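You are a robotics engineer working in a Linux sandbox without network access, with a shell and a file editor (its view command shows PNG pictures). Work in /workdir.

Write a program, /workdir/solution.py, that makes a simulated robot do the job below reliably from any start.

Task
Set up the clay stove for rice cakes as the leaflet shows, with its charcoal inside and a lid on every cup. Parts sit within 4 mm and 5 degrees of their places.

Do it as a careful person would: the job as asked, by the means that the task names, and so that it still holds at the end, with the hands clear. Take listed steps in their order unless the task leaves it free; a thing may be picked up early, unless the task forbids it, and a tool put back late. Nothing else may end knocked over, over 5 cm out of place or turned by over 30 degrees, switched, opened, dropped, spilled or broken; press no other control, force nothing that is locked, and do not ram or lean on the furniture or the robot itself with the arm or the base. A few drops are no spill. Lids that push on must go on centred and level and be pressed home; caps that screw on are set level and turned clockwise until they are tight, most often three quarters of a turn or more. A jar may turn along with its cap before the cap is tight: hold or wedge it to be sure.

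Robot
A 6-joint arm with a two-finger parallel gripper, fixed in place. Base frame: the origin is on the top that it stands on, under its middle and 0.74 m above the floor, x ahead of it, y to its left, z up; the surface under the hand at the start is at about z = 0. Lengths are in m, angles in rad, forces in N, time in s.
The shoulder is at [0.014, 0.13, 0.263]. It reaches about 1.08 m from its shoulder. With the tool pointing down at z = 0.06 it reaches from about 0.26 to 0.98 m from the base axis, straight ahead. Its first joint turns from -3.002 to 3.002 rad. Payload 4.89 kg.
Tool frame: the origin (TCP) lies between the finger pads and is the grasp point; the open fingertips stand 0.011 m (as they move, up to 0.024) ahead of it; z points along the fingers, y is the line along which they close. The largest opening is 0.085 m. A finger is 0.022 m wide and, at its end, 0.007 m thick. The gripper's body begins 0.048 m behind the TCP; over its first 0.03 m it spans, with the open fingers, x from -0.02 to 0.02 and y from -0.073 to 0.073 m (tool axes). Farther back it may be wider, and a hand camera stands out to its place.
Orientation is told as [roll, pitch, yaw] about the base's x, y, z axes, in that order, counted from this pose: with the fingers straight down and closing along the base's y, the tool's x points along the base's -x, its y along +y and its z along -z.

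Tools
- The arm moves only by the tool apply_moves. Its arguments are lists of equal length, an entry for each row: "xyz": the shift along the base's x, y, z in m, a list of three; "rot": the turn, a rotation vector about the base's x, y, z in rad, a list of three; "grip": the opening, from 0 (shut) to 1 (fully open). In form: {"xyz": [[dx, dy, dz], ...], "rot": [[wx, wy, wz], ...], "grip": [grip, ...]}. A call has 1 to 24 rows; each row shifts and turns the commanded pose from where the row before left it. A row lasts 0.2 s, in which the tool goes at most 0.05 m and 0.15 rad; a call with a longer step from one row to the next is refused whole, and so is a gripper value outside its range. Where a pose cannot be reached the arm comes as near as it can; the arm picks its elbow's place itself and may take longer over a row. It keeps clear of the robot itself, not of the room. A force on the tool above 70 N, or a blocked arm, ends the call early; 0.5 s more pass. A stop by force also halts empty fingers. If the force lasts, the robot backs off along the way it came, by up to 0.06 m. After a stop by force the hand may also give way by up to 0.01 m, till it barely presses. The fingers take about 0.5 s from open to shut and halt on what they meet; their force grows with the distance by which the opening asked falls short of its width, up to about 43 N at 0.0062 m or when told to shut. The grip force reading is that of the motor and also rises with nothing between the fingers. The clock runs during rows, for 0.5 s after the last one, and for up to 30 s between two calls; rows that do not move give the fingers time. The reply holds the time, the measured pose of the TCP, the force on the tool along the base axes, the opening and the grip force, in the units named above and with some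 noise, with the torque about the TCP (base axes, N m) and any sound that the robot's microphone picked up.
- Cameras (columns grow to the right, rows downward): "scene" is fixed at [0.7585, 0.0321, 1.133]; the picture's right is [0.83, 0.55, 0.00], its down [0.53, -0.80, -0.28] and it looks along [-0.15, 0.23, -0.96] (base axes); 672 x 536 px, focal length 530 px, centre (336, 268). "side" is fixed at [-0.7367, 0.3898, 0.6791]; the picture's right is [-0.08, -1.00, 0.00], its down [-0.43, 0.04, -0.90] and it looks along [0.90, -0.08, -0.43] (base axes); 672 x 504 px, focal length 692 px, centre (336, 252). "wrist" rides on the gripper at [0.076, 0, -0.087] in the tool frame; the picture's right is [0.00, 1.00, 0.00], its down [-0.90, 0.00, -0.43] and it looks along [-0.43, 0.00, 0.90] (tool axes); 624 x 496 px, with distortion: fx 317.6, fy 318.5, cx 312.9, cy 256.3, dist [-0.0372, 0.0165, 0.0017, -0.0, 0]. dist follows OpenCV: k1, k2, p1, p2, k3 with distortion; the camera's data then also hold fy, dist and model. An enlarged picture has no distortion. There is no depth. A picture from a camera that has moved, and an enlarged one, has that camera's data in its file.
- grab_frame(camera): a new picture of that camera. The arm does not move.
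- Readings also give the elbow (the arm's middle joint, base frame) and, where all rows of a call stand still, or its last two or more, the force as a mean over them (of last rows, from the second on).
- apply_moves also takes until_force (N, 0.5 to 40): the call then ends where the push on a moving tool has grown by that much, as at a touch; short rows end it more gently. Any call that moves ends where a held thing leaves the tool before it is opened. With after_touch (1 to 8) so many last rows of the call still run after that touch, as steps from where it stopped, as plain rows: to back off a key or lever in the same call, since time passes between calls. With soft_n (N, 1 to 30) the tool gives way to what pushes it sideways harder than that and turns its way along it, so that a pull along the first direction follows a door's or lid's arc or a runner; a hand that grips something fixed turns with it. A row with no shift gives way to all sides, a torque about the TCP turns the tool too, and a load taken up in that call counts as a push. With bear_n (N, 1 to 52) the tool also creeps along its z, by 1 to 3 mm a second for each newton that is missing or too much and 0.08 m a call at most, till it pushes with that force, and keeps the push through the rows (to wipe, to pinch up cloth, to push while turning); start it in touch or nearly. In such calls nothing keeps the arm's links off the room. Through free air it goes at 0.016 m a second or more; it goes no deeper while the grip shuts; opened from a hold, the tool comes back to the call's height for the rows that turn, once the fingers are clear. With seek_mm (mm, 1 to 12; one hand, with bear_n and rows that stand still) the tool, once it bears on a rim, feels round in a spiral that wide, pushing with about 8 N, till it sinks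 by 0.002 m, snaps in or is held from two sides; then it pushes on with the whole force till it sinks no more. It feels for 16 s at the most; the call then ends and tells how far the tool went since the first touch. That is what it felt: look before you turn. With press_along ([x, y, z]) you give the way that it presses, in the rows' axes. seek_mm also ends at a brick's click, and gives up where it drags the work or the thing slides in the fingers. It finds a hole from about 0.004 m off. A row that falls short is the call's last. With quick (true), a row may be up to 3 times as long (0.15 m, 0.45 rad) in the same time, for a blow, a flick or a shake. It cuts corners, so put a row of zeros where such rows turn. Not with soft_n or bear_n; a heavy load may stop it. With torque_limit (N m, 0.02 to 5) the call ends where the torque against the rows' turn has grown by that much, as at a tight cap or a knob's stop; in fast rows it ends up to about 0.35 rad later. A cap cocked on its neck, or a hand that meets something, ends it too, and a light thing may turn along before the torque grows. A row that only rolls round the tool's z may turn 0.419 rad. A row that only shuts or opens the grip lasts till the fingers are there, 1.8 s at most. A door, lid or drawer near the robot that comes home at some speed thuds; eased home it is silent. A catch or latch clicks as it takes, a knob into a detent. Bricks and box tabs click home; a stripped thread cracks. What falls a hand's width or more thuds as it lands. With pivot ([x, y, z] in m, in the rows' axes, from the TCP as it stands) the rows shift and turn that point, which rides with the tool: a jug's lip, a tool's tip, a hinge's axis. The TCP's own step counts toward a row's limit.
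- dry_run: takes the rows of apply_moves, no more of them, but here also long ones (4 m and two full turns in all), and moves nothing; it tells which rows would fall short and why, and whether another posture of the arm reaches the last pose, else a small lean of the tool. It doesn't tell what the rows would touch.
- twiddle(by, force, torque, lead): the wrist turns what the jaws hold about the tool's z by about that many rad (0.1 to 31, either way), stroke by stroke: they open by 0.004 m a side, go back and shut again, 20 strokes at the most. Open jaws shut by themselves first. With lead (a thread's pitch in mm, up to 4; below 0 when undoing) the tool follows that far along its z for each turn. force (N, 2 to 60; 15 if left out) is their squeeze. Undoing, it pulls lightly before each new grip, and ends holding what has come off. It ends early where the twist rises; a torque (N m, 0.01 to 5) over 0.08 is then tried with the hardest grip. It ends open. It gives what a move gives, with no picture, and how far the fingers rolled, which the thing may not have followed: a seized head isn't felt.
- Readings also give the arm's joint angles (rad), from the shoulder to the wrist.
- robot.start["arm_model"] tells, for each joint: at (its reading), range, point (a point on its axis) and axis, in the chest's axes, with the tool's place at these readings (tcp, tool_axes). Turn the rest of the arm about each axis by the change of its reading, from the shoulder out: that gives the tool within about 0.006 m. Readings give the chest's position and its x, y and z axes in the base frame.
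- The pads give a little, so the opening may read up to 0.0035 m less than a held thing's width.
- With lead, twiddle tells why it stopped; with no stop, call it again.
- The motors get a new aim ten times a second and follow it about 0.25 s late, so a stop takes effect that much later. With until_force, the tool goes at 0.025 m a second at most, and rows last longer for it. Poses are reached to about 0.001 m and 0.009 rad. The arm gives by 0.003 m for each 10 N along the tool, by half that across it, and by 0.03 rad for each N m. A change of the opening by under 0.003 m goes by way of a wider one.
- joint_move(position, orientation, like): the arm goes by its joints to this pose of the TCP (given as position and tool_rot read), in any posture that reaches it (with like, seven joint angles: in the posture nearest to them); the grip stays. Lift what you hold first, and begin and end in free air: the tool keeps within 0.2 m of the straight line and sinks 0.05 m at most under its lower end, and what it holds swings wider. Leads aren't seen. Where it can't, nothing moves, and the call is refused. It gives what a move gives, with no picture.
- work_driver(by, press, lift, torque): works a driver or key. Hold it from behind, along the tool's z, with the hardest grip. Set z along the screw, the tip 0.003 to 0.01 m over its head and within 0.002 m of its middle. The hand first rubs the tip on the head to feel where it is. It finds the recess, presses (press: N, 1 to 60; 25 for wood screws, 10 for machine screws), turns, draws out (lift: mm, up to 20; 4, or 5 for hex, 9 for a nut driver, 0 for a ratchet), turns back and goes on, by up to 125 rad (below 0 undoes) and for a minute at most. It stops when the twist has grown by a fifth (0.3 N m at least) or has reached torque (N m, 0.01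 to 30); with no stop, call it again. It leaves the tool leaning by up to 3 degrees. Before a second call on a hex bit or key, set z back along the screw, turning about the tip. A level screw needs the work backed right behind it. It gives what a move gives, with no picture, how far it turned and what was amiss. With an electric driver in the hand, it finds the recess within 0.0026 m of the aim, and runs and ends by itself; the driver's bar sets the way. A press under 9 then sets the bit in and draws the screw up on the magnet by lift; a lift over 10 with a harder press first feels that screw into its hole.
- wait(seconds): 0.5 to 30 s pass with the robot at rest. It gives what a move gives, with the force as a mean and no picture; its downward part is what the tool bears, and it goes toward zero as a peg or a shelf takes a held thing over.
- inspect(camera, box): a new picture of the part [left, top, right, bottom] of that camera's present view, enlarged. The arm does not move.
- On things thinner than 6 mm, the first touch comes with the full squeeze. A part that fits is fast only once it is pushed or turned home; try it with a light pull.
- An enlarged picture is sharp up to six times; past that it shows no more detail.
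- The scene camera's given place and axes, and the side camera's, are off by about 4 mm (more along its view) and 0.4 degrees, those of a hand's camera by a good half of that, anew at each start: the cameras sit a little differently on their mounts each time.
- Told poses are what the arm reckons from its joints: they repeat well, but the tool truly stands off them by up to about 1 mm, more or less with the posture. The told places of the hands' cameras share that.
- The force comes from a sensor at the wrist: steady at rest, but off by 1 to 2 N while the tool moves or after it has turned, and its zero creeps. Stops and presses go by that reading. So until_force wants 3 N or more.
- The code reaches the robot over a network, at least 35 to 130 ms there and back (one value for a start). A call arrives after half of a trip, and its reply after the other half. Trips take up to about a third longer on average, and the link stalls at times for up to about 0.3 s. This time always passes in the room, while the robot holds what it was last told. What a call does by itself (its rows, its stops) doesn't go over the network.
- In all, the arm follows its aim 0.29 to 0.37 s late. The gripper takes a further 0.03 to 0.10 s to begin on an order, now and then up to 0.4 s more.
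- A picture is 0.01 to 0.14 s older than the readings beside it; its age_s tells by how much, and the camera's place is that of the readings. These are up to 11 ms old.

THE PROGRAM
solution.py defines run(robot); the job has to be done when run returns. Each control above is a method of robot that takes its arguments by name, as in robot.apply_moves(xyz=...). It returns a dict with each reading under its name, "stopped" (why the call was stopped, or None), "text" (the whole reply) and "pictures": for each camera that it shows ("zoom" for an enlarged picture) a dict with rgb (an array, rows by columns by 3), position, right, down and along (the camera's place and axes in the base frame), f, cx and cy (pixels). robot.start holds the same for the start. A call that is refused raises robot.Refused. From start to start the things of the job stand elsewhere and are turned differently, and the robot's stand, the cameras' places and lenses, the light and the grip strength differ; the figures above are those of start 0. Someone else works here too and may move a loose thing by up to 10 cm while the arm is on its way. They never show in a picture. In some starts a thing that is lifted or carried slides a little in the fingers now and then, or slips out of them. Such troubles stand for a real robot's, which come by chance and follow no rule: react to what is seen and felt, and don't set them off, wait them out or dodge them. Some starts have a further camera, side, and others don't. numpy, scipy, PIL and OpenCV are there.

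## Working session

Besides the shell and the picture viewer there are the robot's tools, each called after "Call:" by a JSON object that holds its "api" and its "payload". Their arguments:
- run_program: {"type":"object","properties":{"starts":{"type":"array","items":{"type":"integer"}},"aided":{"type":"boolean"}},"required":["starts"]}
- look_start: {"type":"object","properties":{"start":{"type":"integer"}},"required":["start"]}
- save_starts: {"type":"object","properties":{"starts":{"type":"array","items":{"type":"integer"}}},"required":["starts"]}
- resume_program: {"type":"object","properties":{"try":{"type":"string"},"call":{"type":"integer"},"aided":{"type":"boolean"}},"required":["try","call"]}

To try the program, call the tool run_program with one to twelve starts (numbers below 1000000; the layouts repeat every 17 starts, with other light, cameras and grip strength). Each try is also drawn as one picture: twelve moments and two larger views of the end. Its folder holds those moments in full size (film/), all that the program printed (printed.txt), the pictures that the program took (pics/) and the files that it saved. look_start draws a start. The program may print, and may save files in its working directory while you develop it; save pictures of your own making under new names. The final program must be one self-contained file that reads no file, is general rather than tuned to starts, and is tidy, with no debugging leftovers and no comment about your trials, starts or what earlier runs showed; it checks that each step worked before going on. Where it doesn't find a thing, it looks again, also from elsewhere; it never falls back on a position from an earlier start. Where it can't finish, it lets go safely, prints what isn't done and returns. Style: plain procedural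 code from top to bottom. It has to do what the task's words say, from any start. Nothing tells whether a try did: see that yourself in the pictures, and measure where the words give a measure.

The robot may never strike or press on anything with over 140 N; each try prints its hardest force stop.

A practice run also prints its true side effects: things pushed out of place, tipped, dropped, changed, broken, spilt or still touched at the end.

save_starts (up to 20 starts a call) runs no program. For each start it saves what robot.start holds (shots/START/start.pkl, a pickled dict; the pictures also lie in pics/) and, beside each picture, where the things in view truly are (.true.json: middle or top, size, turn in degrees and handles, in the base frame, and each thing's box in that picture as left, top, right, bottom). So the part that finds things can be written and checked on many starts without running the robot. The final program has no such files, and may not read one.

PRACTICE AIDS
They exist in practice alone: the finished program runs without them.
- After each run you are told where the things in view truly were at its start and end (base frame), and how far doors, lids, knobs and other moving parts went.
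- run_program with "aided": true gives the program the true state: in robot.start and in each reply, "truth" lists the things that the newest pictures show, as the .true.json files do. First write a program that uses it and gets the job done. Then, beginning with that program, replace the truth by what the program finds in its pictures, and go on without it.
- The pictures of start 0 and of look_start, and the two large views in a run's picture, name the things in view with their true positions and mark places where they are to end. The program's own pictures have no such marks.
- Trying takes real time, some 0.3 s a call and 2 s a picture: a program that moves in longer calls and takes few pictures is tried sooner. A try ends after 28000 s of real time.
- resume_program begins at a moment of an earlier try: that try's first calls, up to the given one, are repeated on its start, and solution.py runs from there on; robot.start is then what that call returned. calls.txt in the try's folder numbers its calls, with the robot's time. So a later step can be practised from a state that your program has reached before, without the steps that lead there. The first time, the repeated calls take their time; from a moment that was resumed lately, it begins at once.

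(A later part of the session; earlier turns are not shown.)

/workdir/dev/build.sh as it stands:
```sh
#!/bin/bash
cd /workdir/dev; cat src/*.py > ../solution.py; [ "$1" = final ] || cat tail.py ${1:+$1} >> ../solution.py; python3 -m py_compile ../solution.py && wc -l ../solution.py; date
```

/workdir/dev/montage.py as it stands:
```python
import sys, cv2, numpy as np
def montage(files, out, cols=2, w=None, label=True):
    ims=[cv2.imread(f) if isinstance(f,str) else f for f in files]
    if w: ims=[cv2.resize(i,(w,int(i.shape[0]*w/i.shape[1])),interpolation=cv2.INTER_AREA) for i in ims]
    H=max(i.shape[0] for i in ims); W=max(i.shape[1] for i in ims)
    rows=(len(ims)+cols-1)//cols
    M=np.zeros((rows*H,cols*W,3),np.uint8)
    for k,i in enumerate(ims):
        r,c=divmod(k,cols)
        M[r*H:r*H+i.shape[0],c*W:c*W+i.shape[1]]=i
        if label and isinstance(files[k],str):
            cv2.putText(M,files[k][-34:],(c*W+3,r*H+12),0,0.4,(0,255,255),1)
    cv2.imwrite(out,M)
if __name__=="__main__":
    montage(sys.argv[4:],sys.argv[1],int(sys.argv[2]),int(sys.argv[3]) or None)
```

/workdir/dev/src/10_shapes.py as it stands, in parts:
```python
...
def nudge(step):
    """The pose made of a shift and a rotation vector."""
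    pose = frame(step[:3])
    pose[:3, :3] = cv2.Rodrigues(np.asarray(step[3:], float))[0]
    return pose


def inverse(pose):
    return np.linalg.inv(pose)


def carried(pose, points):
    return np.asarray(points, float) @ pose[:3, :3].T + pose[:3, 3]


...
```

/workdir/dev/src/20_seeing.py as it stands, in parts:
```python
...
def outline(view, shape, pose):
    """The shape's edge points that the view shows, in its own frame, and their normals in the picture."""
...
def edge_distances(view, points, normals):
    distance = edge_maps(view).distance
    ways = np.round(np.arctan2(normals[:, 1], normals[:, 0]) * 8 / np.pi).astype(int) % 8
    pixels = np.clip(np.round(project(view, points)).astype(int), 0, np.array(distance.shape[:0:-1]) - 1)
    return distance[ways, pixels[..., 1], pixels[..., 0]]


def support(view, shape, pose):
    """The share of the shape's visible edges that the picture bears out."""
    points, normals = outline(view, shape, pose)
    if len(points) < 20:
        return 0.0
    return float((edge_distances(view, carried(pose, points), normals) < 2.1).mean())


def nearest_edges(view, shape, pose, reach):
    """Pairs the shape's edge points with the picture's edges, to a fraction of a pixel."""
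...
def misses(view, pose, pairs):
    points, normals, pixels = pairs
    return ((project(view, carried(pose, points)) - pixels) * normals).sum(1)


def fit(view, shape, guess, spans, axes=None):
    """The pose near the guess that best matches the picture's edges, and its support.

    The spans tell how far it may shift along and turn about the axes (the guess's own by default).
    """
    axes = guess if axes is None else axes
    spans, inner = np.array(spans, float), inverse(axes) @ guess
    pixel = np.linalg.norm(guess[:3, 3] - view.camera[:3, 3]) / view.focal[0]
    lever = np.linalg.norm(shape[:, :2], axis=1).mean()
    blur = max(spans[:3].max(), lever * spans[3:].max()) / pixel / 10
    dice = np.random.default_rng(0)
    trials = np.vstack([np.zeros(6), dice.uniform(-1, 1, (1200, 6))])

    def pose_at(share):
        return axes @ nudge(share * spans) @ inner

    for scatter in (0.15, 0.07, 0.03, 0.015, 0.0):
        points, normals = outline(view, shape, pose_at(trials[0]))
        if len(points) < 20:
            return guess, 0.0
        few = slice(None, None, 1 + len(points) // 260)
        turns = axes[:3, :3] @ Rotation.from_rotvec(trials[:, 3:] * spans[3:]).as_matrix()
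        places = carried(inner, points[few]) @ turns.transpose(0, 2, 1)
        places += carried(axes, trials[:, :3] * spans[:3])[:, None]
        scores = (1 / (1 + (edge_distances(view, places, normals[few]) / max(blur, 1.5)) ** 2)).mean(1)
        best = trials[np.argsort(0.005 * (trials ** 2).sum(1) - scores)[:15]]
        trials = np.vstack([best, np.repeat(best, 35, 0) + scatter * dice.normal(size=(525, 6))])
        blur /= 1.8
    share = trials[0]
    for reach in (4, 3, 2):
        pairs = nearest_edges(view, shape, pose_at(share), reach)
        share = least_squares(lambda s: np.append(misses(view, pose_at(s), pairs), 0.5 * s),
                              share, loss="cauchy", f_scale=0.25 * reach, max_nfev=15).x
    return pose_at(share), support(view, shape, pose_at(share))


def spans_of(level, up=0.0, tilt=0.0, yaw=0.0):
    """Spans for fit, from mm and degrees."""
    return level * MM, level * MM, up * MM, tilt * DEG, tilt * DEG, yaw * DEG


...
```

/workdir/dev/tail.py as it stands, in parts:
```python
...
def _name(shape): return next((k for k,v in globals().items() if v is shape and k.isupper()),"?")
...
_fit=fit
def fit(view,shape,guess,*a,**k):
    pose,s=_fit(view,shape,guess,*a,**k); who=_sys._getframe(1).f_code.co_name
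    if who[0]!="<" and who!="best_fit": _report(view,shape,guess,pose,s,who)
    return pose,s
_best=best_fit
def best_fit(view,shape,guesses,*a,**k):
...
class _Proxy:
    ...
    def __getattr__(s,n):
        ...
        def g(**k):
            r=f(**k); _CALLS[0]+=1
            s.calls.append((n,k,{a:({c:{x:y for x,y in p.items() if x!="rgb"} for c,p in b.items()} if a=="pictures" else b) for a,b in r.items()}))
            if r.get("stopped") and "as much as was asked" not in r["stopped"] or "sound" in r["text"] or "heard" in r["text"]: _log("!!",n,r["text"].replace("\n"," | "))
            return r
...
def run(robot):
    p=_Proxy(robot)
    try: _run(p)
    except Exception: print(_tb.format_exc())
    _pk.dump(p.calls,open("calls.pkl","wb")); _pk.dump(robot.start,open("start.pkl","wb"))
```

```bash
cd /workdir && cat runs/008_start0/printed.txt; cut -c1-220 runs/008_start0/log.txt
```

```text
[21 25.3] stove [525.0, 353.0, 0.0] yaw 0.0 tilt 0.0 leaflet [552.0, 530.0, 0.0] yaw 0.0 tilt 0.0
[21 25.3] [('grate', 147, 200), ('charcoal', 267, 209), ('door', 462, 140), ('plate', 210, 419), ('cup', 711, 275), ('cup', 807, 209), ('cup', 897, 293), ('cup', 750, 116), ('cup', 909, 164), ('cup', 642, 68), ('lid', 70
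[25 36.6]   fit measure PLATE s=0.75 [209.9, 416.7, 0.0] yaw 4.2 tilt 0.0 d=[-0.1, -2.3, 0.0]
[33 54.2]   fit calibrate PLATE s=0.97 [210.6, 416.4, 3.3] yaw 4.2 tilt 0.3 d=[0.7, -0.3, 3.3]
[33 54.2]   fit calibrate PLATE s=0.96 [211.4, 415.2, 3.2] yaw 4.2 tilt 0.4 d=[1.5, -1.5, 3.2]
[33 54.2]   fit calibrate PLATE s=0.96 [211.3, 413.9, 3.5] yaw 4.2 tilt 0.5 d=[1.4, -2.8, 3.5]
[33 54.2]   fit calibrate PLATE s=0.96 [212.7, 415.0, 3.0] yaw 4.2 tilt 0.5 d=[2.8, -1.7, 3.0]
[33 54.2] calib [ 7.559e+01  8.000e-02 -8.691e+01] [-1.6   0.77  0.  ] [-0.49  0.98  3.75  5.81 -1.38  8.14]
[37 63.5]   fit measure_stove STOVE_RIM s=0.87 [527.0, 354.2, 0.0] yaw 1.7 tilt 0.0 d=[2.0, 1.2, 0.0]
[40 69.1]   fit measure_stove STOVE_RIM s=0.82 [527.4, 354.4, 0.0] yaw 1.7 tilt 0.0 d=[0.4, 0.2, 0.0]
[44 73.3]   fit measure GRATE s=1.00 [148.8, 197.3, 0.0] yaw 7.6 tilt 0.0 d=[1.8, -2.7, 0.0]
[48 75.5]   fit measure GRATE s=0.99 [148.7, 197.5, 0.0] yaw 7.6 tilt 0.0 d=[-0.0, 0.1, 0.0]
[50 80.4]   lower False [150.4, 201.3, 32.4] ypr [67.5, 16.9, 0.2]  F[0.0, -0.4, 0.1] T[0.05, -0.01, -0.02] gap 0.072 ff 0.1
[51 81.7] TOOK grate [150.3, 201.3, 32.7] ypr [67.5, 17.0, 0.1] F[-1.0, 0.4, 5.0] T[0.02, 0.19, 0.14] gap 0.0572 ff 42.8
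[56 90.4]   fit check_load GRATE s=1.00 [527.2, 353.3, 76.2] yaw 2.1 tilt 0.2 d=[-0.3, -0.3, 0.1]
[56 90.4]   held [5.1, -0.1, -32.2] yaw -60.8 tilt 17.0 F[-0.1, -0.1, -2.7] T[0.0, -0.01, 0.0] gap 0.0572 ff 42.7
[58 94.7]   lower True [529.7, 357.9, 82.2] ypr [61.7, 17.0, -0.0] load at [527.7, 353.9, 50.0] yaw 2.1 tilt 0.2 F[0.0, -0.5, -2.5] T[0.07, -0.02, -0.04] gap 0.0572 ff 42.9
[61 97.4]   fit seated GRATE s=0.99 [528.0, 354.1, 49.8] yaw 2.2 tilt 0.1 d=[0.8, -0.2, -0.2]
[61 97.4] SEATED grate [0.8, -0.3, -0.2] yaw 0.5 tilt 0.1
[65 100.8]   fit measure CHARCOAL s=1.00 [270.2, 204.0, 0.0] yaw 0.0 tilt 0.0 d=[-2.8, 7.0, 0.0]
[69 102.8]   fit measure CHARCOAL s=1.00 [270.2, 204.0, 0.0] yaw 0.0 tilt 0.0 d=[-0.0, -0.0, 0.0]
[71 108.0]   lower False [270.4, 204.2, 42.5] ypr [40.0, 0.2, 0.3]  F[-0.3, 0.3, -0.2] T[-0.04, -0.03, 0.01] gap 0.0599 ff 0.0
[72 110.0] TOOK charcoal [270.2, 204.0, 42.4] ypr [40.0, -0.1, 0.1] F[0.0, 0.0, -1.2] T[0.0, -0.01, -0.01] gap 0.0425 ff 43.2
[75 114.6]   fit check_load CHARCOAL s=0.84 [528.1, 354.6, 92.4] yaw 0.0 tilt 0.3 d=[0.4, 0.0, 0.0]
[75 114.6]   held [-0.1, -0.3, -42.7] yaw -40.0 tilt 0.5 F[-1.0, 0.0, -1.4] T[0.01, -0.14, 0.01] gap 0.0425 ff 42.4
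[77 119.0]   lower True [527.9, 354.3, 102.4] ypr [40.0, 0.2, 0.3] load at [527.8, 354.1, 59.7] yaw 0.0 tilt 0.3 F[0.2, -0.3, 0.5] T[0.04, 0.03, 0.0] gap 0.0425 ff 41.8
[80 121.7]   fit seated CHARCOAL s=0.90 [528.3, 354.5, 59.7] yaw 2.2 tilt 0.3 d=[0.3, 0.5, 0.3]
[80 121.7] SEATED charcoal [0.3, 0.4, 0.3] yaw -0.0 tilt 0.3
[82 125.0]   fit measure_mouth STOVE_MOUTH s=0.97 [527.3, 354.2, 0.0] yaw 1.7 tilt 0.0 d=[0.1, -0.1, 0.0]
[86 129.2]   fit measure DOOR_IN_HOLDER s=0.81 [463.7, 137.4, 8.0] yaw -37.7 tilt 0.0 d=[1.7, -2.6, 0.0]
[90 132.7]   fit measure DOOR_IN_HOLDER s=0.91 [463.7, 137.9, 8.0] yaw -37.9 tilt 0.0 d=[-0.0, 0.5, 0.0]
[92 137.4]   lower False [462.0, 136.4, 80.4] ypr [52.1, -7.1, 0.0]  F[-0.3, 0.5, -0.6] T[-0.06, -0.04, -0.02] gap 0.0439 ff 0.1
[93 138.7] TOOK door [462.5, 136.4, 80.1] ypr [52.1, -7.0, 0.0] F[-0.6, 0.2, 0.5] T[-0.01, -0.13, -0.01] gap 0.0301 ff 42.5
[96 143.2]   fit check_load DOOR s=0.88 [530.9, 219.3, 70.3] yaw 1.8 tilt 1.2 d=[-0.3, -0.7, -0.2]
[96 143.2]   held [-7.6, 0.1, -72.4] yaw -89.9 tilt 8.5 F[-0.7, -3.5, -0.3] T[0.51, -0.09, -0.04] gap 0.0301 ff 43.1
[98 149.5]   lower True [531.3, 217.2, 84.7] ypr [91.6, -8.5, 0.0] load at [531.1, 220.3, 11.9] yaw 1.8 tilt 0.2 F[-0.5, -0.5, -0.1] T[0.08, -0.08, -0.03] gap 0.0301 ff 42.6
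[101 152.2]   fit seated DOOR_IN_SLOT s=0.85 [531.4, 222.0, 12.3] yaw 1.7 tilt 1.4 d=[-0.0, 1.9, -0.7]
[101 152.2] SEATED door [0.0, 1.9, -0.7] yaw -0.0 tilt 1.4
[105 156.3]   fit measure PLATE s=0.98 [211.9, 415.9, 0.0] yaw 3.8 tilt 0.0 d=[0.0, 0.2, 0.0]
[107 160.5]   lower False [246.8, 407.2, 25.9] ypr [75.5, -0.1, -0.0]  F[-0.2, 0.6, 0.1] T[-0.08, -0.03, 0.0] gap 0.0416 ff 0.0
[108 161.8] TOOK plate [246.8, 407.0, 25.5] ypr [75.7, -0.0, -0.0] F[0.4, -0.9, -0.2] T[0.19, 0.39, 0.17] gap 0.0239 ff 42.5
[111 166.8]   fit check_load PLATE s=0.91 [527.5, 354.7, 158.3] yaw 0.9 tilt 0.1 d=[0.3, 0.8, 0.3]
[111 166.8]   held [0.8, 35.8, -25.7] yaw -72.8 tilt 0.2 F[-0.9, 0.7, -6.2] T[-0.17, -0.31, 0.01] gap 0.0239 ff 42.4
[113 171.4]   lower True [561.6, 343.7, 150.6] ypr [74.2, -0.2, 0.1] load at [527.3, 354.3, 124.9] yaw 1.4 tilt 0.4 F[-0.4, -0.2, -5.2] T[0.0, -0.24, 0.0] gap 0.0239 ff 42.8
[116 174.1]   fit seated PLATE s=0.89 [527.4, 354.3, 124.9] yaw 1.4 tilt 0.2 d=[0.2, -0.1, -0.1]
[116 174.1] SEATED plate [0.2, -0.1, -0.1] yaw -0.3 tilt 0.2
[120 177.9]   fit measure CUP s=1.00 [641.4, 66.9, 0.0] yaw 0.0 tilt 0.0 d=[-0.6, -1.1, 0.0]
[122 182.0]   lower False [641.5, 67.1, 35.0] ypr [10.2, 0.3, -0.1]  F[-0.5, -0.5, -0.5] T[0.08, -0.08, 0.0] gap 0.0697 ff 0.0
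[123 184.0] TOOK cup [641.3, 67.0, 34.8] ypr [10.1, 0.1, -0.0] F[0.3, 0.2, -0.5] T[-0.01, 0.03, -0.01] gap 0.0563 ff 42.7
[126 188.6]   fit check_load CUP s=0.91 [527.2, 354.6, 155.1] yaw -0.1 tilt 0.8 d=[-0.4, -0.2, 0.2]
[126 188.6]   held [-0.4, -0.2, -34.7] yaw -10.2 tilt 0.6 F[0.4, -0.9, -1.1] T[0.13, 0.06, -0.01] gap 0.0563 ff 42.1
[128 193.2]   lower True [528.1, 354.5, 157.1] ypr [10.2, 0.1, 0.5] load at [527.7, 354.5, 122.4] yaw -0.0 tilt 0.2 F[0.1, 0.0, 0.0] T[0.0, 0.04, 0.01] gap 0.0563 ff 42.4
[131 195.9]   fit seated CUP s=1.00 [528.2, 354.5, 121.6] yaw 1.4 tilt 0.1 d=[0.9, 0.3, -0.4]
[131 195.9] SEATED cup [0.9, 0.3, -0.4] yaw 0.0 tilt 0.1
[135 199.4]   fit measure CUP s=0.99 [749.7, 114.7, 0.0] yaw 0.0 tilt 0.0 d=[-0.3, -1.3, 0.0]
[137 203.6]   lower False [749.7, 114.7, 34.5] ypr [9.8, 0.0, -0.1]  F[-0.6, -0.4, 0.1] T[0.06, -0.1, -0.01] gap 0.0691 ff 0.2
[138 204.9] TOOK cup [749.6, 114.7, 34.6] ypr [9.9, -0.0, -0.1] F[-0.6, -0.7, 0.6] T[0.09, -0.1, 0.01] gap 0.058 ff 43.1
[141 209.6]   fit check_load CUP s=0.49 [527.9, 281.0, 155.8] yaw 30.7 tilt 2.7 d=[-1.2, -1.1, 1.6]
[141 209.6]   held [-1.7, -0.0, -33.2] yaw -9.2 tilt 2.9 F[-0.3, -3.0, -0.3] T[0.44, -0.05, -0.03] gap 0.058 ff 43.0
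[143 213.2]   lower True [531.7, 284.3, 161.1] ypr [39.8, 2.6, -0.4] load at [529.4, 282.0, 128.1] yaw 30.6 tilt 0.3 F[-0.6, -0.1, -0.9] T[0.02, -0.08, 0.0] gap 0.058 ff 42.7
[145 214.3]   fit check_load CUP s=0.52 [528.7, 282.9, 148.0] yaw 30.9 tilt 2.0 d=[0.1, 0.2, -0.3]
[145 214.3]   held [-1.5, 0.1, -33.4] yaw -8.9 tilt 1.4 F[-0.7, -0.4, -1.0] T[0.06, -0.09, -0.01] gap 0.058 ff 42.7
[147 218.3]   lower True [531.1, 283.8, 157.3] ypr [39.8, 1.6, -0.2] load at [529.2, 282.2, 123.9] yaw 30.8 tilt 0.4 F[-0.3, -0.4, 0.4] T[0.04, -0.09, 0.01] gap 0.058 ff 42.5
[150 220.9]   fit seated CUP s=1.00 [530.8, 283.9, 121.5] yaw 1.4 tilt 0.1 d=[1.7, 1.6, -0.5]
[150 220.9] SEATED cup [1.7, 1.5, -0.5] yaw -0.0 tilt 0.1
[154 224.1]   fit measure CUP s=0.99 [711.8, 271.8, 0.0] yaw 0.0 tilt 0.0 d=[0.8, -3.2, 0.0]
[156 228.3]   lower False [712.0, 271.9, 34.9] ypr [20.1, -0.2, 0.1]  F[0.7, 0.3, -0.1] T[-0.05, 0.1, 0.01] gap 0.0697 ff 0.0
[157 230.3] TOOK cup [711.8, 271.9, 34.7] ypr [20.0, -0.0, 0.0] F[0.0, 0.6, 2.3] T[-0.12, 0.07, -0.01] gap 0.058 ff 42.7
[160 234.3]   fit check_load CUP s=0.84 [595.7, 333.9, 154.6] yaw -2.8 tilt 0.4 d=[-0.4, -0.2, 0.7]
[160 234.3]   held [-0.8, 0.0, -34.5] yaw -22.8 tilt 0.4 F[0.6, 0.3, 0.3] T[-0.03, 0.07, 0.02] gap 0.058 ff 42.8
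[162 238.7]   lower True [596.7, 334.0, 157.6] ypr [20.1, -0.2, 0.0] load at [596.0, 333.8, 123.1] yaw -2.7 tilt 0.3 F[0.2, 0.2, 1.4] T[-0.08, 0.0, 0.0] gap 0.058 ff 42.8
[165 241.4]   fit seated CUP s=1.00 [596.6, 334.2, 121.2] yaw 1.4 tilt 0.1 d=[0.2, 0.5, -0.8]
[165 241.4] SEATED cup [0.3, 0.5, -0.8] yaw -0.0 tilt 0.1
[169 244.4]   fit measure CUP s=1.00 [806.6, 205.1, 0.0] yaw 0.0 tilt 0.0 d=[-0.4, -3.9, 0.0]
[171 248.5]   lower False [806.6, 205.3, 35.1] ypr [20.1, -0.2, 0.0]  F[-0.3, 0.3, 0.6] T[-0.05, -0.05, 0.0] gap 0.0697 ff 0.0
[172 249.8] TOOK cup [806.7, 205.2, 34.8] ypr [20.0, -0.1, 0.0] F[-0.6, 0.3, 2.4] T[-0.06, -0.06, -0.01] gap 0.0572 ff 42.8
[175 254.9]   fit check_load CUP s=0.87 [567.6, 414.5, 154.2] yaw -0.3 tilt 0.7 d=[-0.3, 0.2, -0.2]
[175 254.9]   held [-0.5, 0.1, -35.4] yaw -20.3 tilt 0.8 F[0.0, 0.7, -0.3] T[-0.09, -0.01, 0.01] gap 0.0563 ff 40.2
[177 259.4]   lower True [567.9, 414.2, 157.5] ypr [20.0, -0.8, -0.7] load at [568.0, 413.9, 122.1] yaw -0.3 tilt 0.3 F[0.6, -0.4, 0.7] T[0.08, 0.08, 0.0] gap 0.0563 ff 40.8
[180 262.1]   fit seated CUP s=0.99 [568.0, 414.1, 121.3] yaw 1.4 tilt 0.1 d=[-0.2, 0.6, -0.7]
[180 262.1] SEATED cup [-0.2, 0.6, -0.7] yaw -0.0 tilt 0.1
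[184 266.3]   fit measure CUP s=0.99 [907.7, 161.5, 0.0] yaw 0.0 tilt 0.0 d=[-1.3, 0.5, 0.0]
[188 268.0]   fit measure CUP s=1.00 [907.6, 161.5, 0.0] yaw 0.0 tilt 0.0 d=[-0.1, -0.0, 0.0]
[190 272.1]   lower False [907.9, 161.5, 34.8] ypr [10.0, -0.1, -0.2]  F[0.3, -0.6, 0.4] T[0.08, 0.05, 0.0] gap 0.0697 ff 0.2
[191 274.1] TOOK cup [907.7, 161.5, 34.7] ypr [10.0, -0.0, -0.1] F[0.1, 0.0, 0.5] T[0.0, 0.01, 0.0] gap 0.0576 ff 42.7
[196 282.0]   fit check_load CUP s=0.86 [483.4, 411.3, 155.2] yaw -10.7 tilt 0.4 d=[-0.6, -0.3, 0.8]
[196 282.0]   held [-1.1, -0.1, -34.4] yaw -10.6 tilt 0.5 F[0.4, 0.4, -0.7] T[-0.07, 0.05, 0.01] gap 0.0576 ff 42.7
[198 286.6]   lower True [484.5, 411.3, 157.3] ypr [0.0, -0.6, 0.0] load at [483.8, 411.2, 122.9] yaw -10.6 tilt 0.1 F[0.0, -0.5, 0.6] T[0.05, 0.0, -0.01] gap 0.0576 ff 42.7
[201 289.2]   fit seated CUP s=0.99 [484.6, 411.6, 121.2] yaw 1.4 tilt 0.1 d=[1.0, 0.2, -0.8]
[201 289.2] SEATED cup [1.0, 0.2, -0.8] yaw 0.0 tilt 0.1
[205 293.4]   fit measure CUP s=1.00 [897.0, 288.7, 0.0] yaw 0.0 tilt 0.0 d=[0.0, -4.3, 0.0]
[207 297.6]   lower False [896.7, 288.6, 34.9] ypr [19.9, -0.1, 0.0]  F[-0.5, -0.5, 0.0] T[0.08, -0.08, 0.0] gap 0.0691 ff 0.0
[208 299.0] TOOK cup [897.0, 288.6, 34.7] ypr [20.0, -0.0, -0.0] F[0.3, 0.1, 2.8] T[0.0, -0.02, 0.0] gap 0.0572 ff 42.3
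[212 305.7]   fit check_load CUP s=0.46 [457.7, 330.0, 156.4] yaw 0.2 tilt 1.2 d=[-1.6, -0.7, 1.5]
[212 305.7]   held [-1.8, 0.0, -34.0] yaw -19.8 tilt 1.5 F[0.1, -0.5, 0.0] T[0.08, 0.0, 0.0] gap 0.0572 ff 42.6
[214 310.0]   lower True [461.5, 330.8, 157.5] ypr [19.9, 1.7, -0.2] load at [458.9, 329.7, 123.6] yaw 0.1 tilt 0.2 F[0.4, 0.9, 0.4] T[-0.1, 0.06, 0.01] gap 0.0572 ff 42.7
[217 312.7]   fit seated CUP s=1.00 [461.4, 330.5, 121.6] yaw 1.4 tilt 0.2 d=[2.0, 0.2, -0.4]
[217 312.7] SEATED cup [2.0, 0.2, -0.4] yaw 0.0 tilt 0.2
[221 316.4]   fit measure LID s=0.93 [711.3, 376.6, 0.0] yaw 0.0 tilt 0.0 d=[3.3, -3.4, 0.0]
[223 320.8]   lower False [712.3, 378.4, 41.5] ypr [59.9, 6.0, -0.3]  F[-0.2, -0.8, -0.5] T[0.11, -0.02, -0.01] gap 0.034 ff 0.1
[224 322.1] TOOK lid [712.4, 378.2, 41.0] ypr [60.0, 6.0, -0.1] F[0.6, -0.1, -0.6] T[0.05, 0.1, -0.01] gap 0.0167 ff 42.5
[227 326.2]   fit check_load LID s=0.77 [528.3, 354.5, 164.7] yaw -0.0 tilt 0.1 d=[0.0, -0.3, -0.1]
[227 326.2]   held [2.0, -0.2, -41.7] yaw -60.1 tilt 5.8 F[0.4, -0.3, -1.4] T[0.03, 0.07, -0.02] gap 0.0167 ff 42.0
[229 330.0]   lower True [529.5, 356.5, 181.4] ypr [60.0, 5.8, 0.2] load at [528.4, 354.6, 139.7] yaw -0.0 tilt 0.1 F[0.3, -0.5, 0.5] T[0.05, 0.01, 0.0] gap 0.0167 ff 43.3
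[232 332.6]   fit seated LID s=0.80 [528.5, 354.5, 140.0] yaw 1.4 tilt 0.1 d=[0.2, -0.0, -0.0]
[232 332.6] SEATED lid [0.2, -0.0, -0.0] yaw 0.0 tilt 0.1
[236 335.7]   fit measure LID s=0.91 [706.4, 460.3, 0.0] yaw 0.0 tilt 0.0 d=[1.4, -0.7, 0.0]
[238 340.1]   lower False [706.8, 460.2, 40.2] ypr [69.9, 0.0, 0.2]  F[0.3, 0.0, 0.4] T[0.01, 0.06, -0.01] gap 0.0337 ff 0.0
[239 341.5] TOOK lid [706.6, 460.2, 40.1] ypr [70.0, -0.0, 0.1] F[-0.1, -0.1, -0.1] T[0.01, 0.0, 0.0] gap 0.0164 ff 42.7
[242 346.5]   fit check_load LID s=0.71 [531.4, 283.8, 164.5] yaw 0.0 tilt 0.2 d=[0.3, -0.1, 0.0]
[242 346.5]   held [-0.2, -0.0, -40.5] yaw -70.2 tilt 0.1 F[-0.2, -0.4, -0.2] T[0.05, -0.02, 0.0] gap 0.0164 ff 42.8
[244 350.5]   lower True [531.1, 284.3, 180.5] ypr [70.2, -0.0, 0.1] load at [531.0, 284.1, 140.0] yaw 0.0 tilt 0.2 F[0.7, 0.1, 0.3] T[-0.01, 0.01, 0.0] gap 0.0164 ff 42.7
[247 353.3]   fit seated LID s=0.85 [531.5, 284.2, 139.8] yaw 1.4 tilt 0.1 d=[0.7, 0.3, -0.2]
[247 353.3] SEATED lid [0.7, 0.3, -0.2] yaw 0.0 tilt 0.1
[251 356.7]   fit measure LID s=0.95 [810.1, 375.6, 0.0] yaw 0.0 tilt 0.0 d=[3.1, -1.4, 0.0]
[253 361.1]   lower False [810.3, 375.0, 39.9] ypr [29.7, -0.2, 0.2]  F[0.3, 0.0, 0.1] T[0.01, 0.05, -0.01] gap 0.0337 ff 0.0
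[254 362.7] TOOK lid [810.1, 375.4, 39.9] ypr [29.9, -0.1, 0.1] F[0.0, -0.9, 1.4] T[0.06, -0.03, 0.0] gap 0.0164 ff 43.0
[257 366.9]   fit check_load LID s=0.83 [596.8, 333.4, 164.0] yaw -0.0 tilt 0.5 d=[0.1, -1.0, -0.1]
[257 366.9]   held [-0.4, -0.1, -40.6] yaw -29.8 tilt 0.6 F[0.0, -0.7, -0.6] T[0.11, 0.0, 0.0] gap 0.0164 ff 42.8
[259 370.9]   lower True [596.7, 334.6, 180.6] ypr [29.7, -0.7, 0.2] load at [596.8, 334.6, 140.0] yaw -0.1 tilt 0.1 F[-0.2, 0.1, 1.0] T[-0.04, 0.0, 0.0] gap 0.0164 ff 42.8
[262 373.6]   fit seated LID s=0.93 [596.2, 334.6, 140.2] yaw 1.4 tilt 0.1 d=[-0.4, 0.4, 0.2]
[262 373.6] SEATED lid [-0.4, 0.4, 0.2] yaw -0.0 tilt 0.1
[266 376.8]   fit measure LID s=0.92 [806.8, 467.5, 0.0] yaw 0.0 tilt 0.0 d=[-0.2, -2.5, 0.0]
[268 381.2]   lower False [806.4, 467.4, 40.0] ypr [30.2, 0.1, 0.1]  F[0.2, -0.6, 0.4] T[0.07, 0.02, 0.0] gap 0.0344 ff 0.1
[269 382.8] TOOK lid [806.7, 467.4, 40.0] ypr [30.1, 0.0, 0.0] F[0.3, -0.4, 1.6] T[0.08, 0.02, -0.01] gap 0.0167 ff 42.9
[272 387.2]   fit check_load LID s=0.79 [567.9, 413.9, 163.9] yaw 0.1 tilt 0.2 d=[-0.2, -0.1, -0.1]
[272 387.2]   held [0.1, -0.1, -40.6] yaw -30.2 tilt 0.2 F[0.8, 0.1, -0.5] T[-0.02, 0.11, -0.01] gap 0.0167 ff 42.3
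[274 391.2]   lower True [567.8, 414.0, 180.6] ypr [30.2, 0.0, 0.0] load at [567.9, 414.0, 140.0] yaw 0.0 tilt 0.2 F[0.6, -0.2, -0.2] T[0.05, 0.05, -0.01] gap 0.0167 ff 43.1
[277 393.9]   fit seated LID s=0.95 [567.9, 414.2, 139.9] yaw 1.4 tilt 0.1 d=[-0.1, 0.1, -0.1]
[277 393.9] SEATED lid [-0.1, 0.1, -0.1] yaw -0.0 tilt 0.1
[281 397.6]   fit measure LID s=0.97 [900.0, 375.5, 0.0] yaw 0.0 tilt 0.0 d=[0.0, -1.5, 0.0]
[283 402.1]   lower False [898.4, 374.7, 40.5] ypr [19.9, -6.0, 0.0]  F[-0.8, 0.7, -0.4] T[-0.1, -0.12, -0.02] gap 0.0344 ff 0.1
[284 403.4] TOOK lid [898.3, 374.9, 40.9] ypr [20.0, -6.0, -0.0] F[-0.9, 0.1, 0.4] T[-0.03, -0.13, -0.03] gap 0.0164 ff 43.0
[288 410.0]   fit check_load LID s=0.77 [484.3, 411.3, 164.7] yaw -4.9 tilt 0.2 d=[-0.3, -0.4, 0.1]
[288 410.0]   held [-2.9, -0.1, -40.5] yaw -25.0 tilt 6.2 F[0.4, 0.2, -0.6] T[-0.03, 0.07, -0.01] gap 0.0164 ff 42.8
[290 413.9]   lower True [483.4, 411.1, 180.9] ypr [19.9, -6.1, 0.0] load at [484.7, 411.5, 140.3] yaw -5.0 tilt 0.1 F[0.6, 0.0, 0.4] T[0.01, 0.06, 0.0] gap 0.0164 ff 42.5
[293 416.6]   fit seated LID s=0.93 [485.1, 411.8, 139.9] yaw 1.4 tilt 0.1 d=[0.6, 0.2, -0.1]
[293 416.6] SEATED lid [0.6, 0.2, -0.1] yaw -0.0 tilt 0.1
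[297 420.8]   fit measure LID s=0.98 [867.0, 560.9, 0.0] yaw 0.0 tilt 0.0 d=[-3.0, -5.1, 0.0]
[299 425.2]   lower False [861.2, 558.1, 42.7] ypr [30.3, -22.2, -0.1]  F[0.4, 0.5, 0.8] T[-0.09, 0.09, -0.03] gap 0.0337 ff 0.0
[300 426.6] TOOK lid [861.1, 557.6, 41.9] ypr [30.1, -22.1, -0.0] F[0.2, 0.0, 0.7] T[-0.01, 0.06, -0.01] gap 0.0167 ff 42.4
[305 434.2]   fit check_load LID s=0.67 [460.6, 331.5, 165.0] yaw -1.9 tilt 0.1 d=[-0.6, 0.2, 0.3]
[305 434.2]   held [-10.5, -0.0, -41.6] yaw -34.2 tilt 22.1 F[-0.1, 0.2, 0.2] T[-0.04, 0.03, -0.02] gap 0.0167 ff 43.0
[307 438.2]   lower True [456.6, 327.6, 183.1] ypr [30.3, -22.2, -0.1] load at [461.8, 330.5, 140.6] yaw -2.0 tilt 0.1 F[0.6, -0.3, 0.3] T[0.08, 0.03, 0.04] gap 0.0167 ff 43.1
[310 440.9]   fit seated LID s=0.93 [461.5, 331.2, 140.3] yaw 1.4 tilt 0.1 d=[0.1, 0.7, 0.3]
[310 440.9] SEATED lid [0.1, 0.7, 0.3] yaw 0.0 tilt 0.1
```

View /workdir/runs/008_start0/film.png

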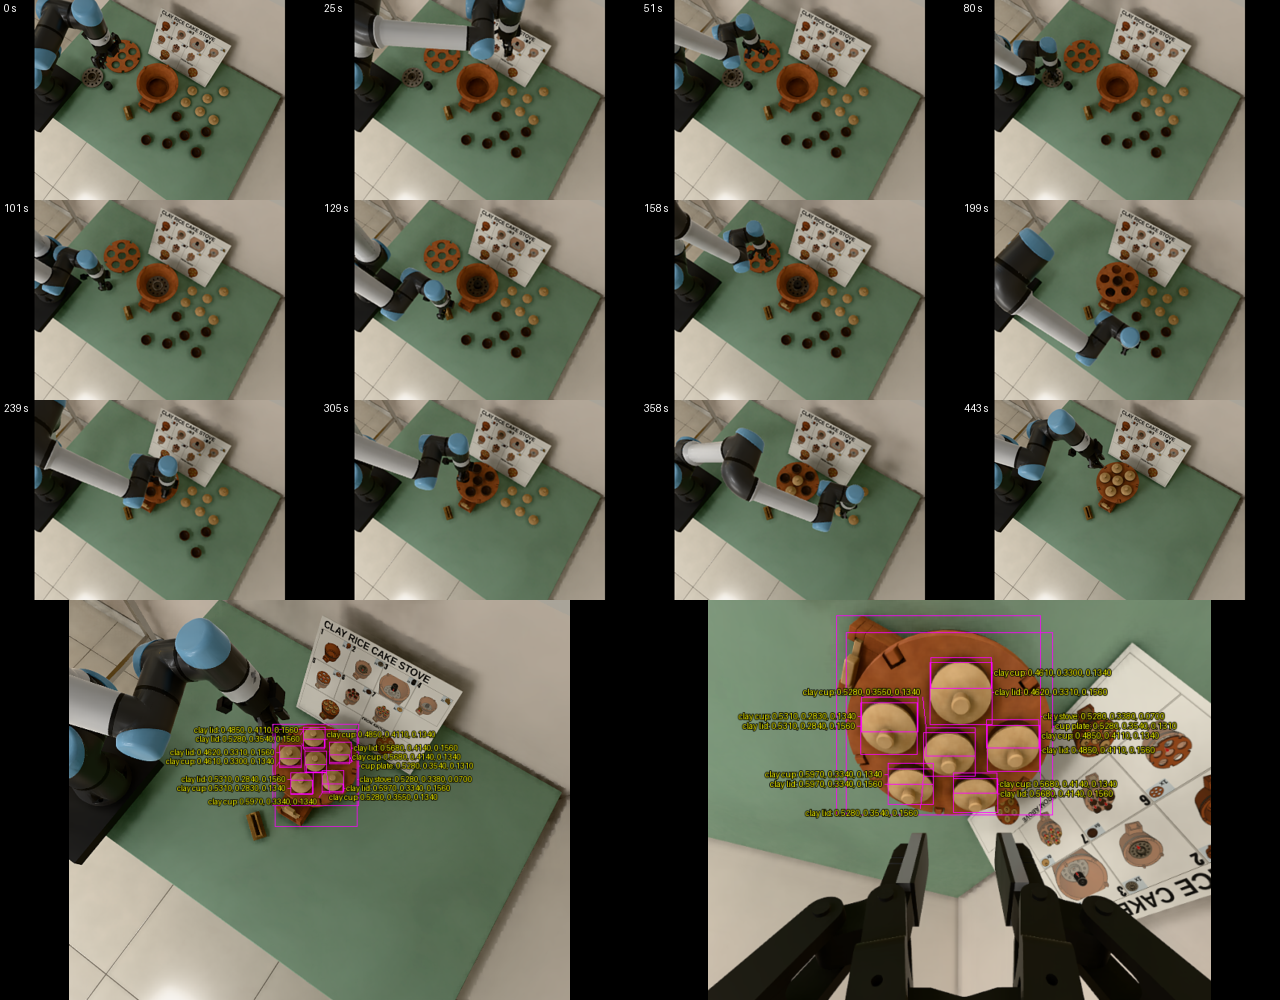

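```bash
cd /workdir && R=runs/008_start0; python3 dev/montage.py /tmp/m.jpg 3 0 $R/f126* $R/f141* $R/f212* $R/f096* $R/f101* $R/f227*
```

```text
(no output)
```

View /tmp/m.jpg

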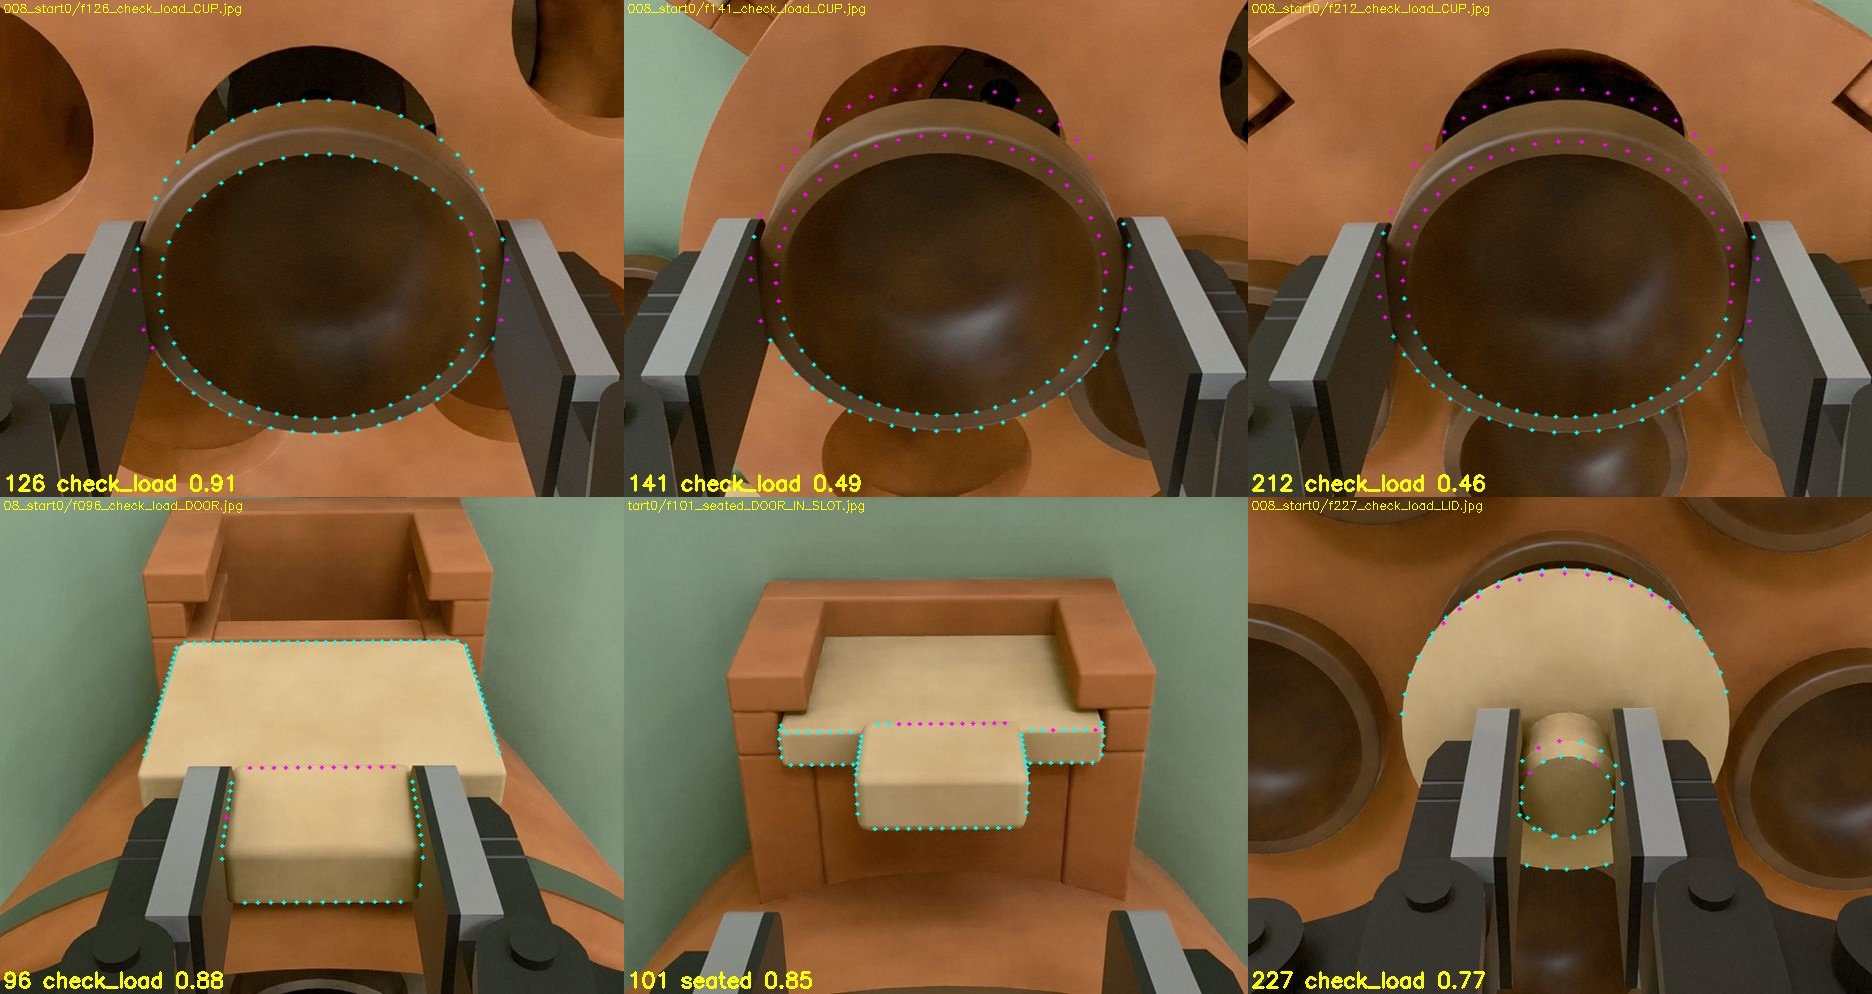

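```bash
cd /workdir/dev && df -h /workdir | tail -1 && du -sh ../runs/008_start0 && python3 - <<'EOF'
p='src/20_seeing.py'; s=open(p).read()
a=s.index("def fit(view"); b=s.index("def spans_of")
s=s[:a]+'''def fit(view, shape, guess, spans, axes=None):
    """The pose near the guess that best matches the picture's edges, and its support.

    The spans tell how far it may shift along and turn about the axes (the guess's own by default).
    """
    axes = guess if axes is None else axes
    spans, inner = np.array(spans, float), inverse(axes) @ guess
    pixel = np.linalg.norm(guess[:3, 3] - view.camera[:3, 3]) / view.focal[0]
    extent = max(spans[:3].max(), np.linalg.norm(shape[:, :2], axis=1).mean() * spans[3:].max()) / pixel
    dice = np.random.default_rng(0)

    def pose_at(share):
        return axes @ nudge(share * spans) @ inner

    def searched(blur):
        trials = np.vstack([np.zeros(6), dice.uniform(-1, 1, (1200, 6))])
        for scatter in (0.15, 0.07, 0.03, 0.015, 0.0):
            points, normals = outline(view, shape, pose_at(trials[0]))
            if len(points) < 20:
                break
            few = slice(None, None, 1 + len(points) // 260)
            turns = axes[:3, :3] @ Rotation.from_rotvec(trials[:, 3:] * spans[3:]).as_matrix()
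            places = carried(inner, points[few]) @ turns.transpose(0, 2, 1)
            places += carried(axes, trials[:, :3] * spans[:3])[:, None]
            scores = (1 / (1 + (edge_distances(view, places, normals[few]) / max(blur, 1.5)) ** 2)).mean(1)
            best = trials[np.argsort(0.005 * (trials ** 2).sum(1) - scores)[:15]]
            trials = np.vstack([best, np.repeat(best, 35, 0) + scatter * dice.normal(size=(525, 6))])
            blur /= 1.8
        return trials[0]

    def polished(share, reaches):
        for reach in reaches:
            pairs = nearest_edges(view, shape, pose_at(share), reach)
            share = least_squares(lambda s: np.append(misses(view, pose_at(s), pairs), 0.5 * s),
                                  share, loss="cauchy", f_scale=0.25 * reach, max_nfev=15).x
        return pose_at(share), support(view, shape, pose_at(share))

    found = [polished(np.zeros(6), (10, 5, 3, 2))]
    for fineness in (10, 4, 7, 3):
        found.append(polished(searched(extent / fineness), (4, 3, 2)))
        if max(backing for _, backing in found) > 0.75:
            break
    return max(found, key=lambda result: result[1])


'''+s[b:]
open(p,'w').write(s)
p='tail.py'; s=open(p).read()
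s=s.replace('''who=_sys._getframe(1).f_code.co_name
''','''who=_sys._getframe(1).f_code.co_name
    _FITS.append(dict(call=_CALLS[0],who=who,view={x:y for x,y in vars(view).items() if x not in("rgb","edges","colours")},shape=_name(shape),guess=guess,a=a,k=k,pose=pose,s=s))
''',1)
s=s.replace('''_best=best_fit''','''_mv=make_view
def make_view(picture,*a,**k):
    v=_mv(picture,*a,**k); v.n=picture.get("_n"); return v
_PICS=[0]
_best=best_fit''',1)
s=s.replace('''r=f(**k); _CALLS[0]+=1
''','''r=f(**k); _CALLS[0]+=1
            for p in r.get("pictures",{}).values(): p["_n"]=_PICS[0]; _PICS[0]+=1
''',1)
s=s.replace('''_pk.dump(p.calls''','''_pk.dump(_FITS,open("fits.pkl","wb")); _pk.dump(p.calls''',1)
open(p,'w').write(s)
EOF
./build.sh
```

```text
/dev/vda        252G  1.7G   80G   3% /
42M	../runs/008_start0
1262 ../solution.py
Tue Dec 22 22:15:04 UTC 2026
```

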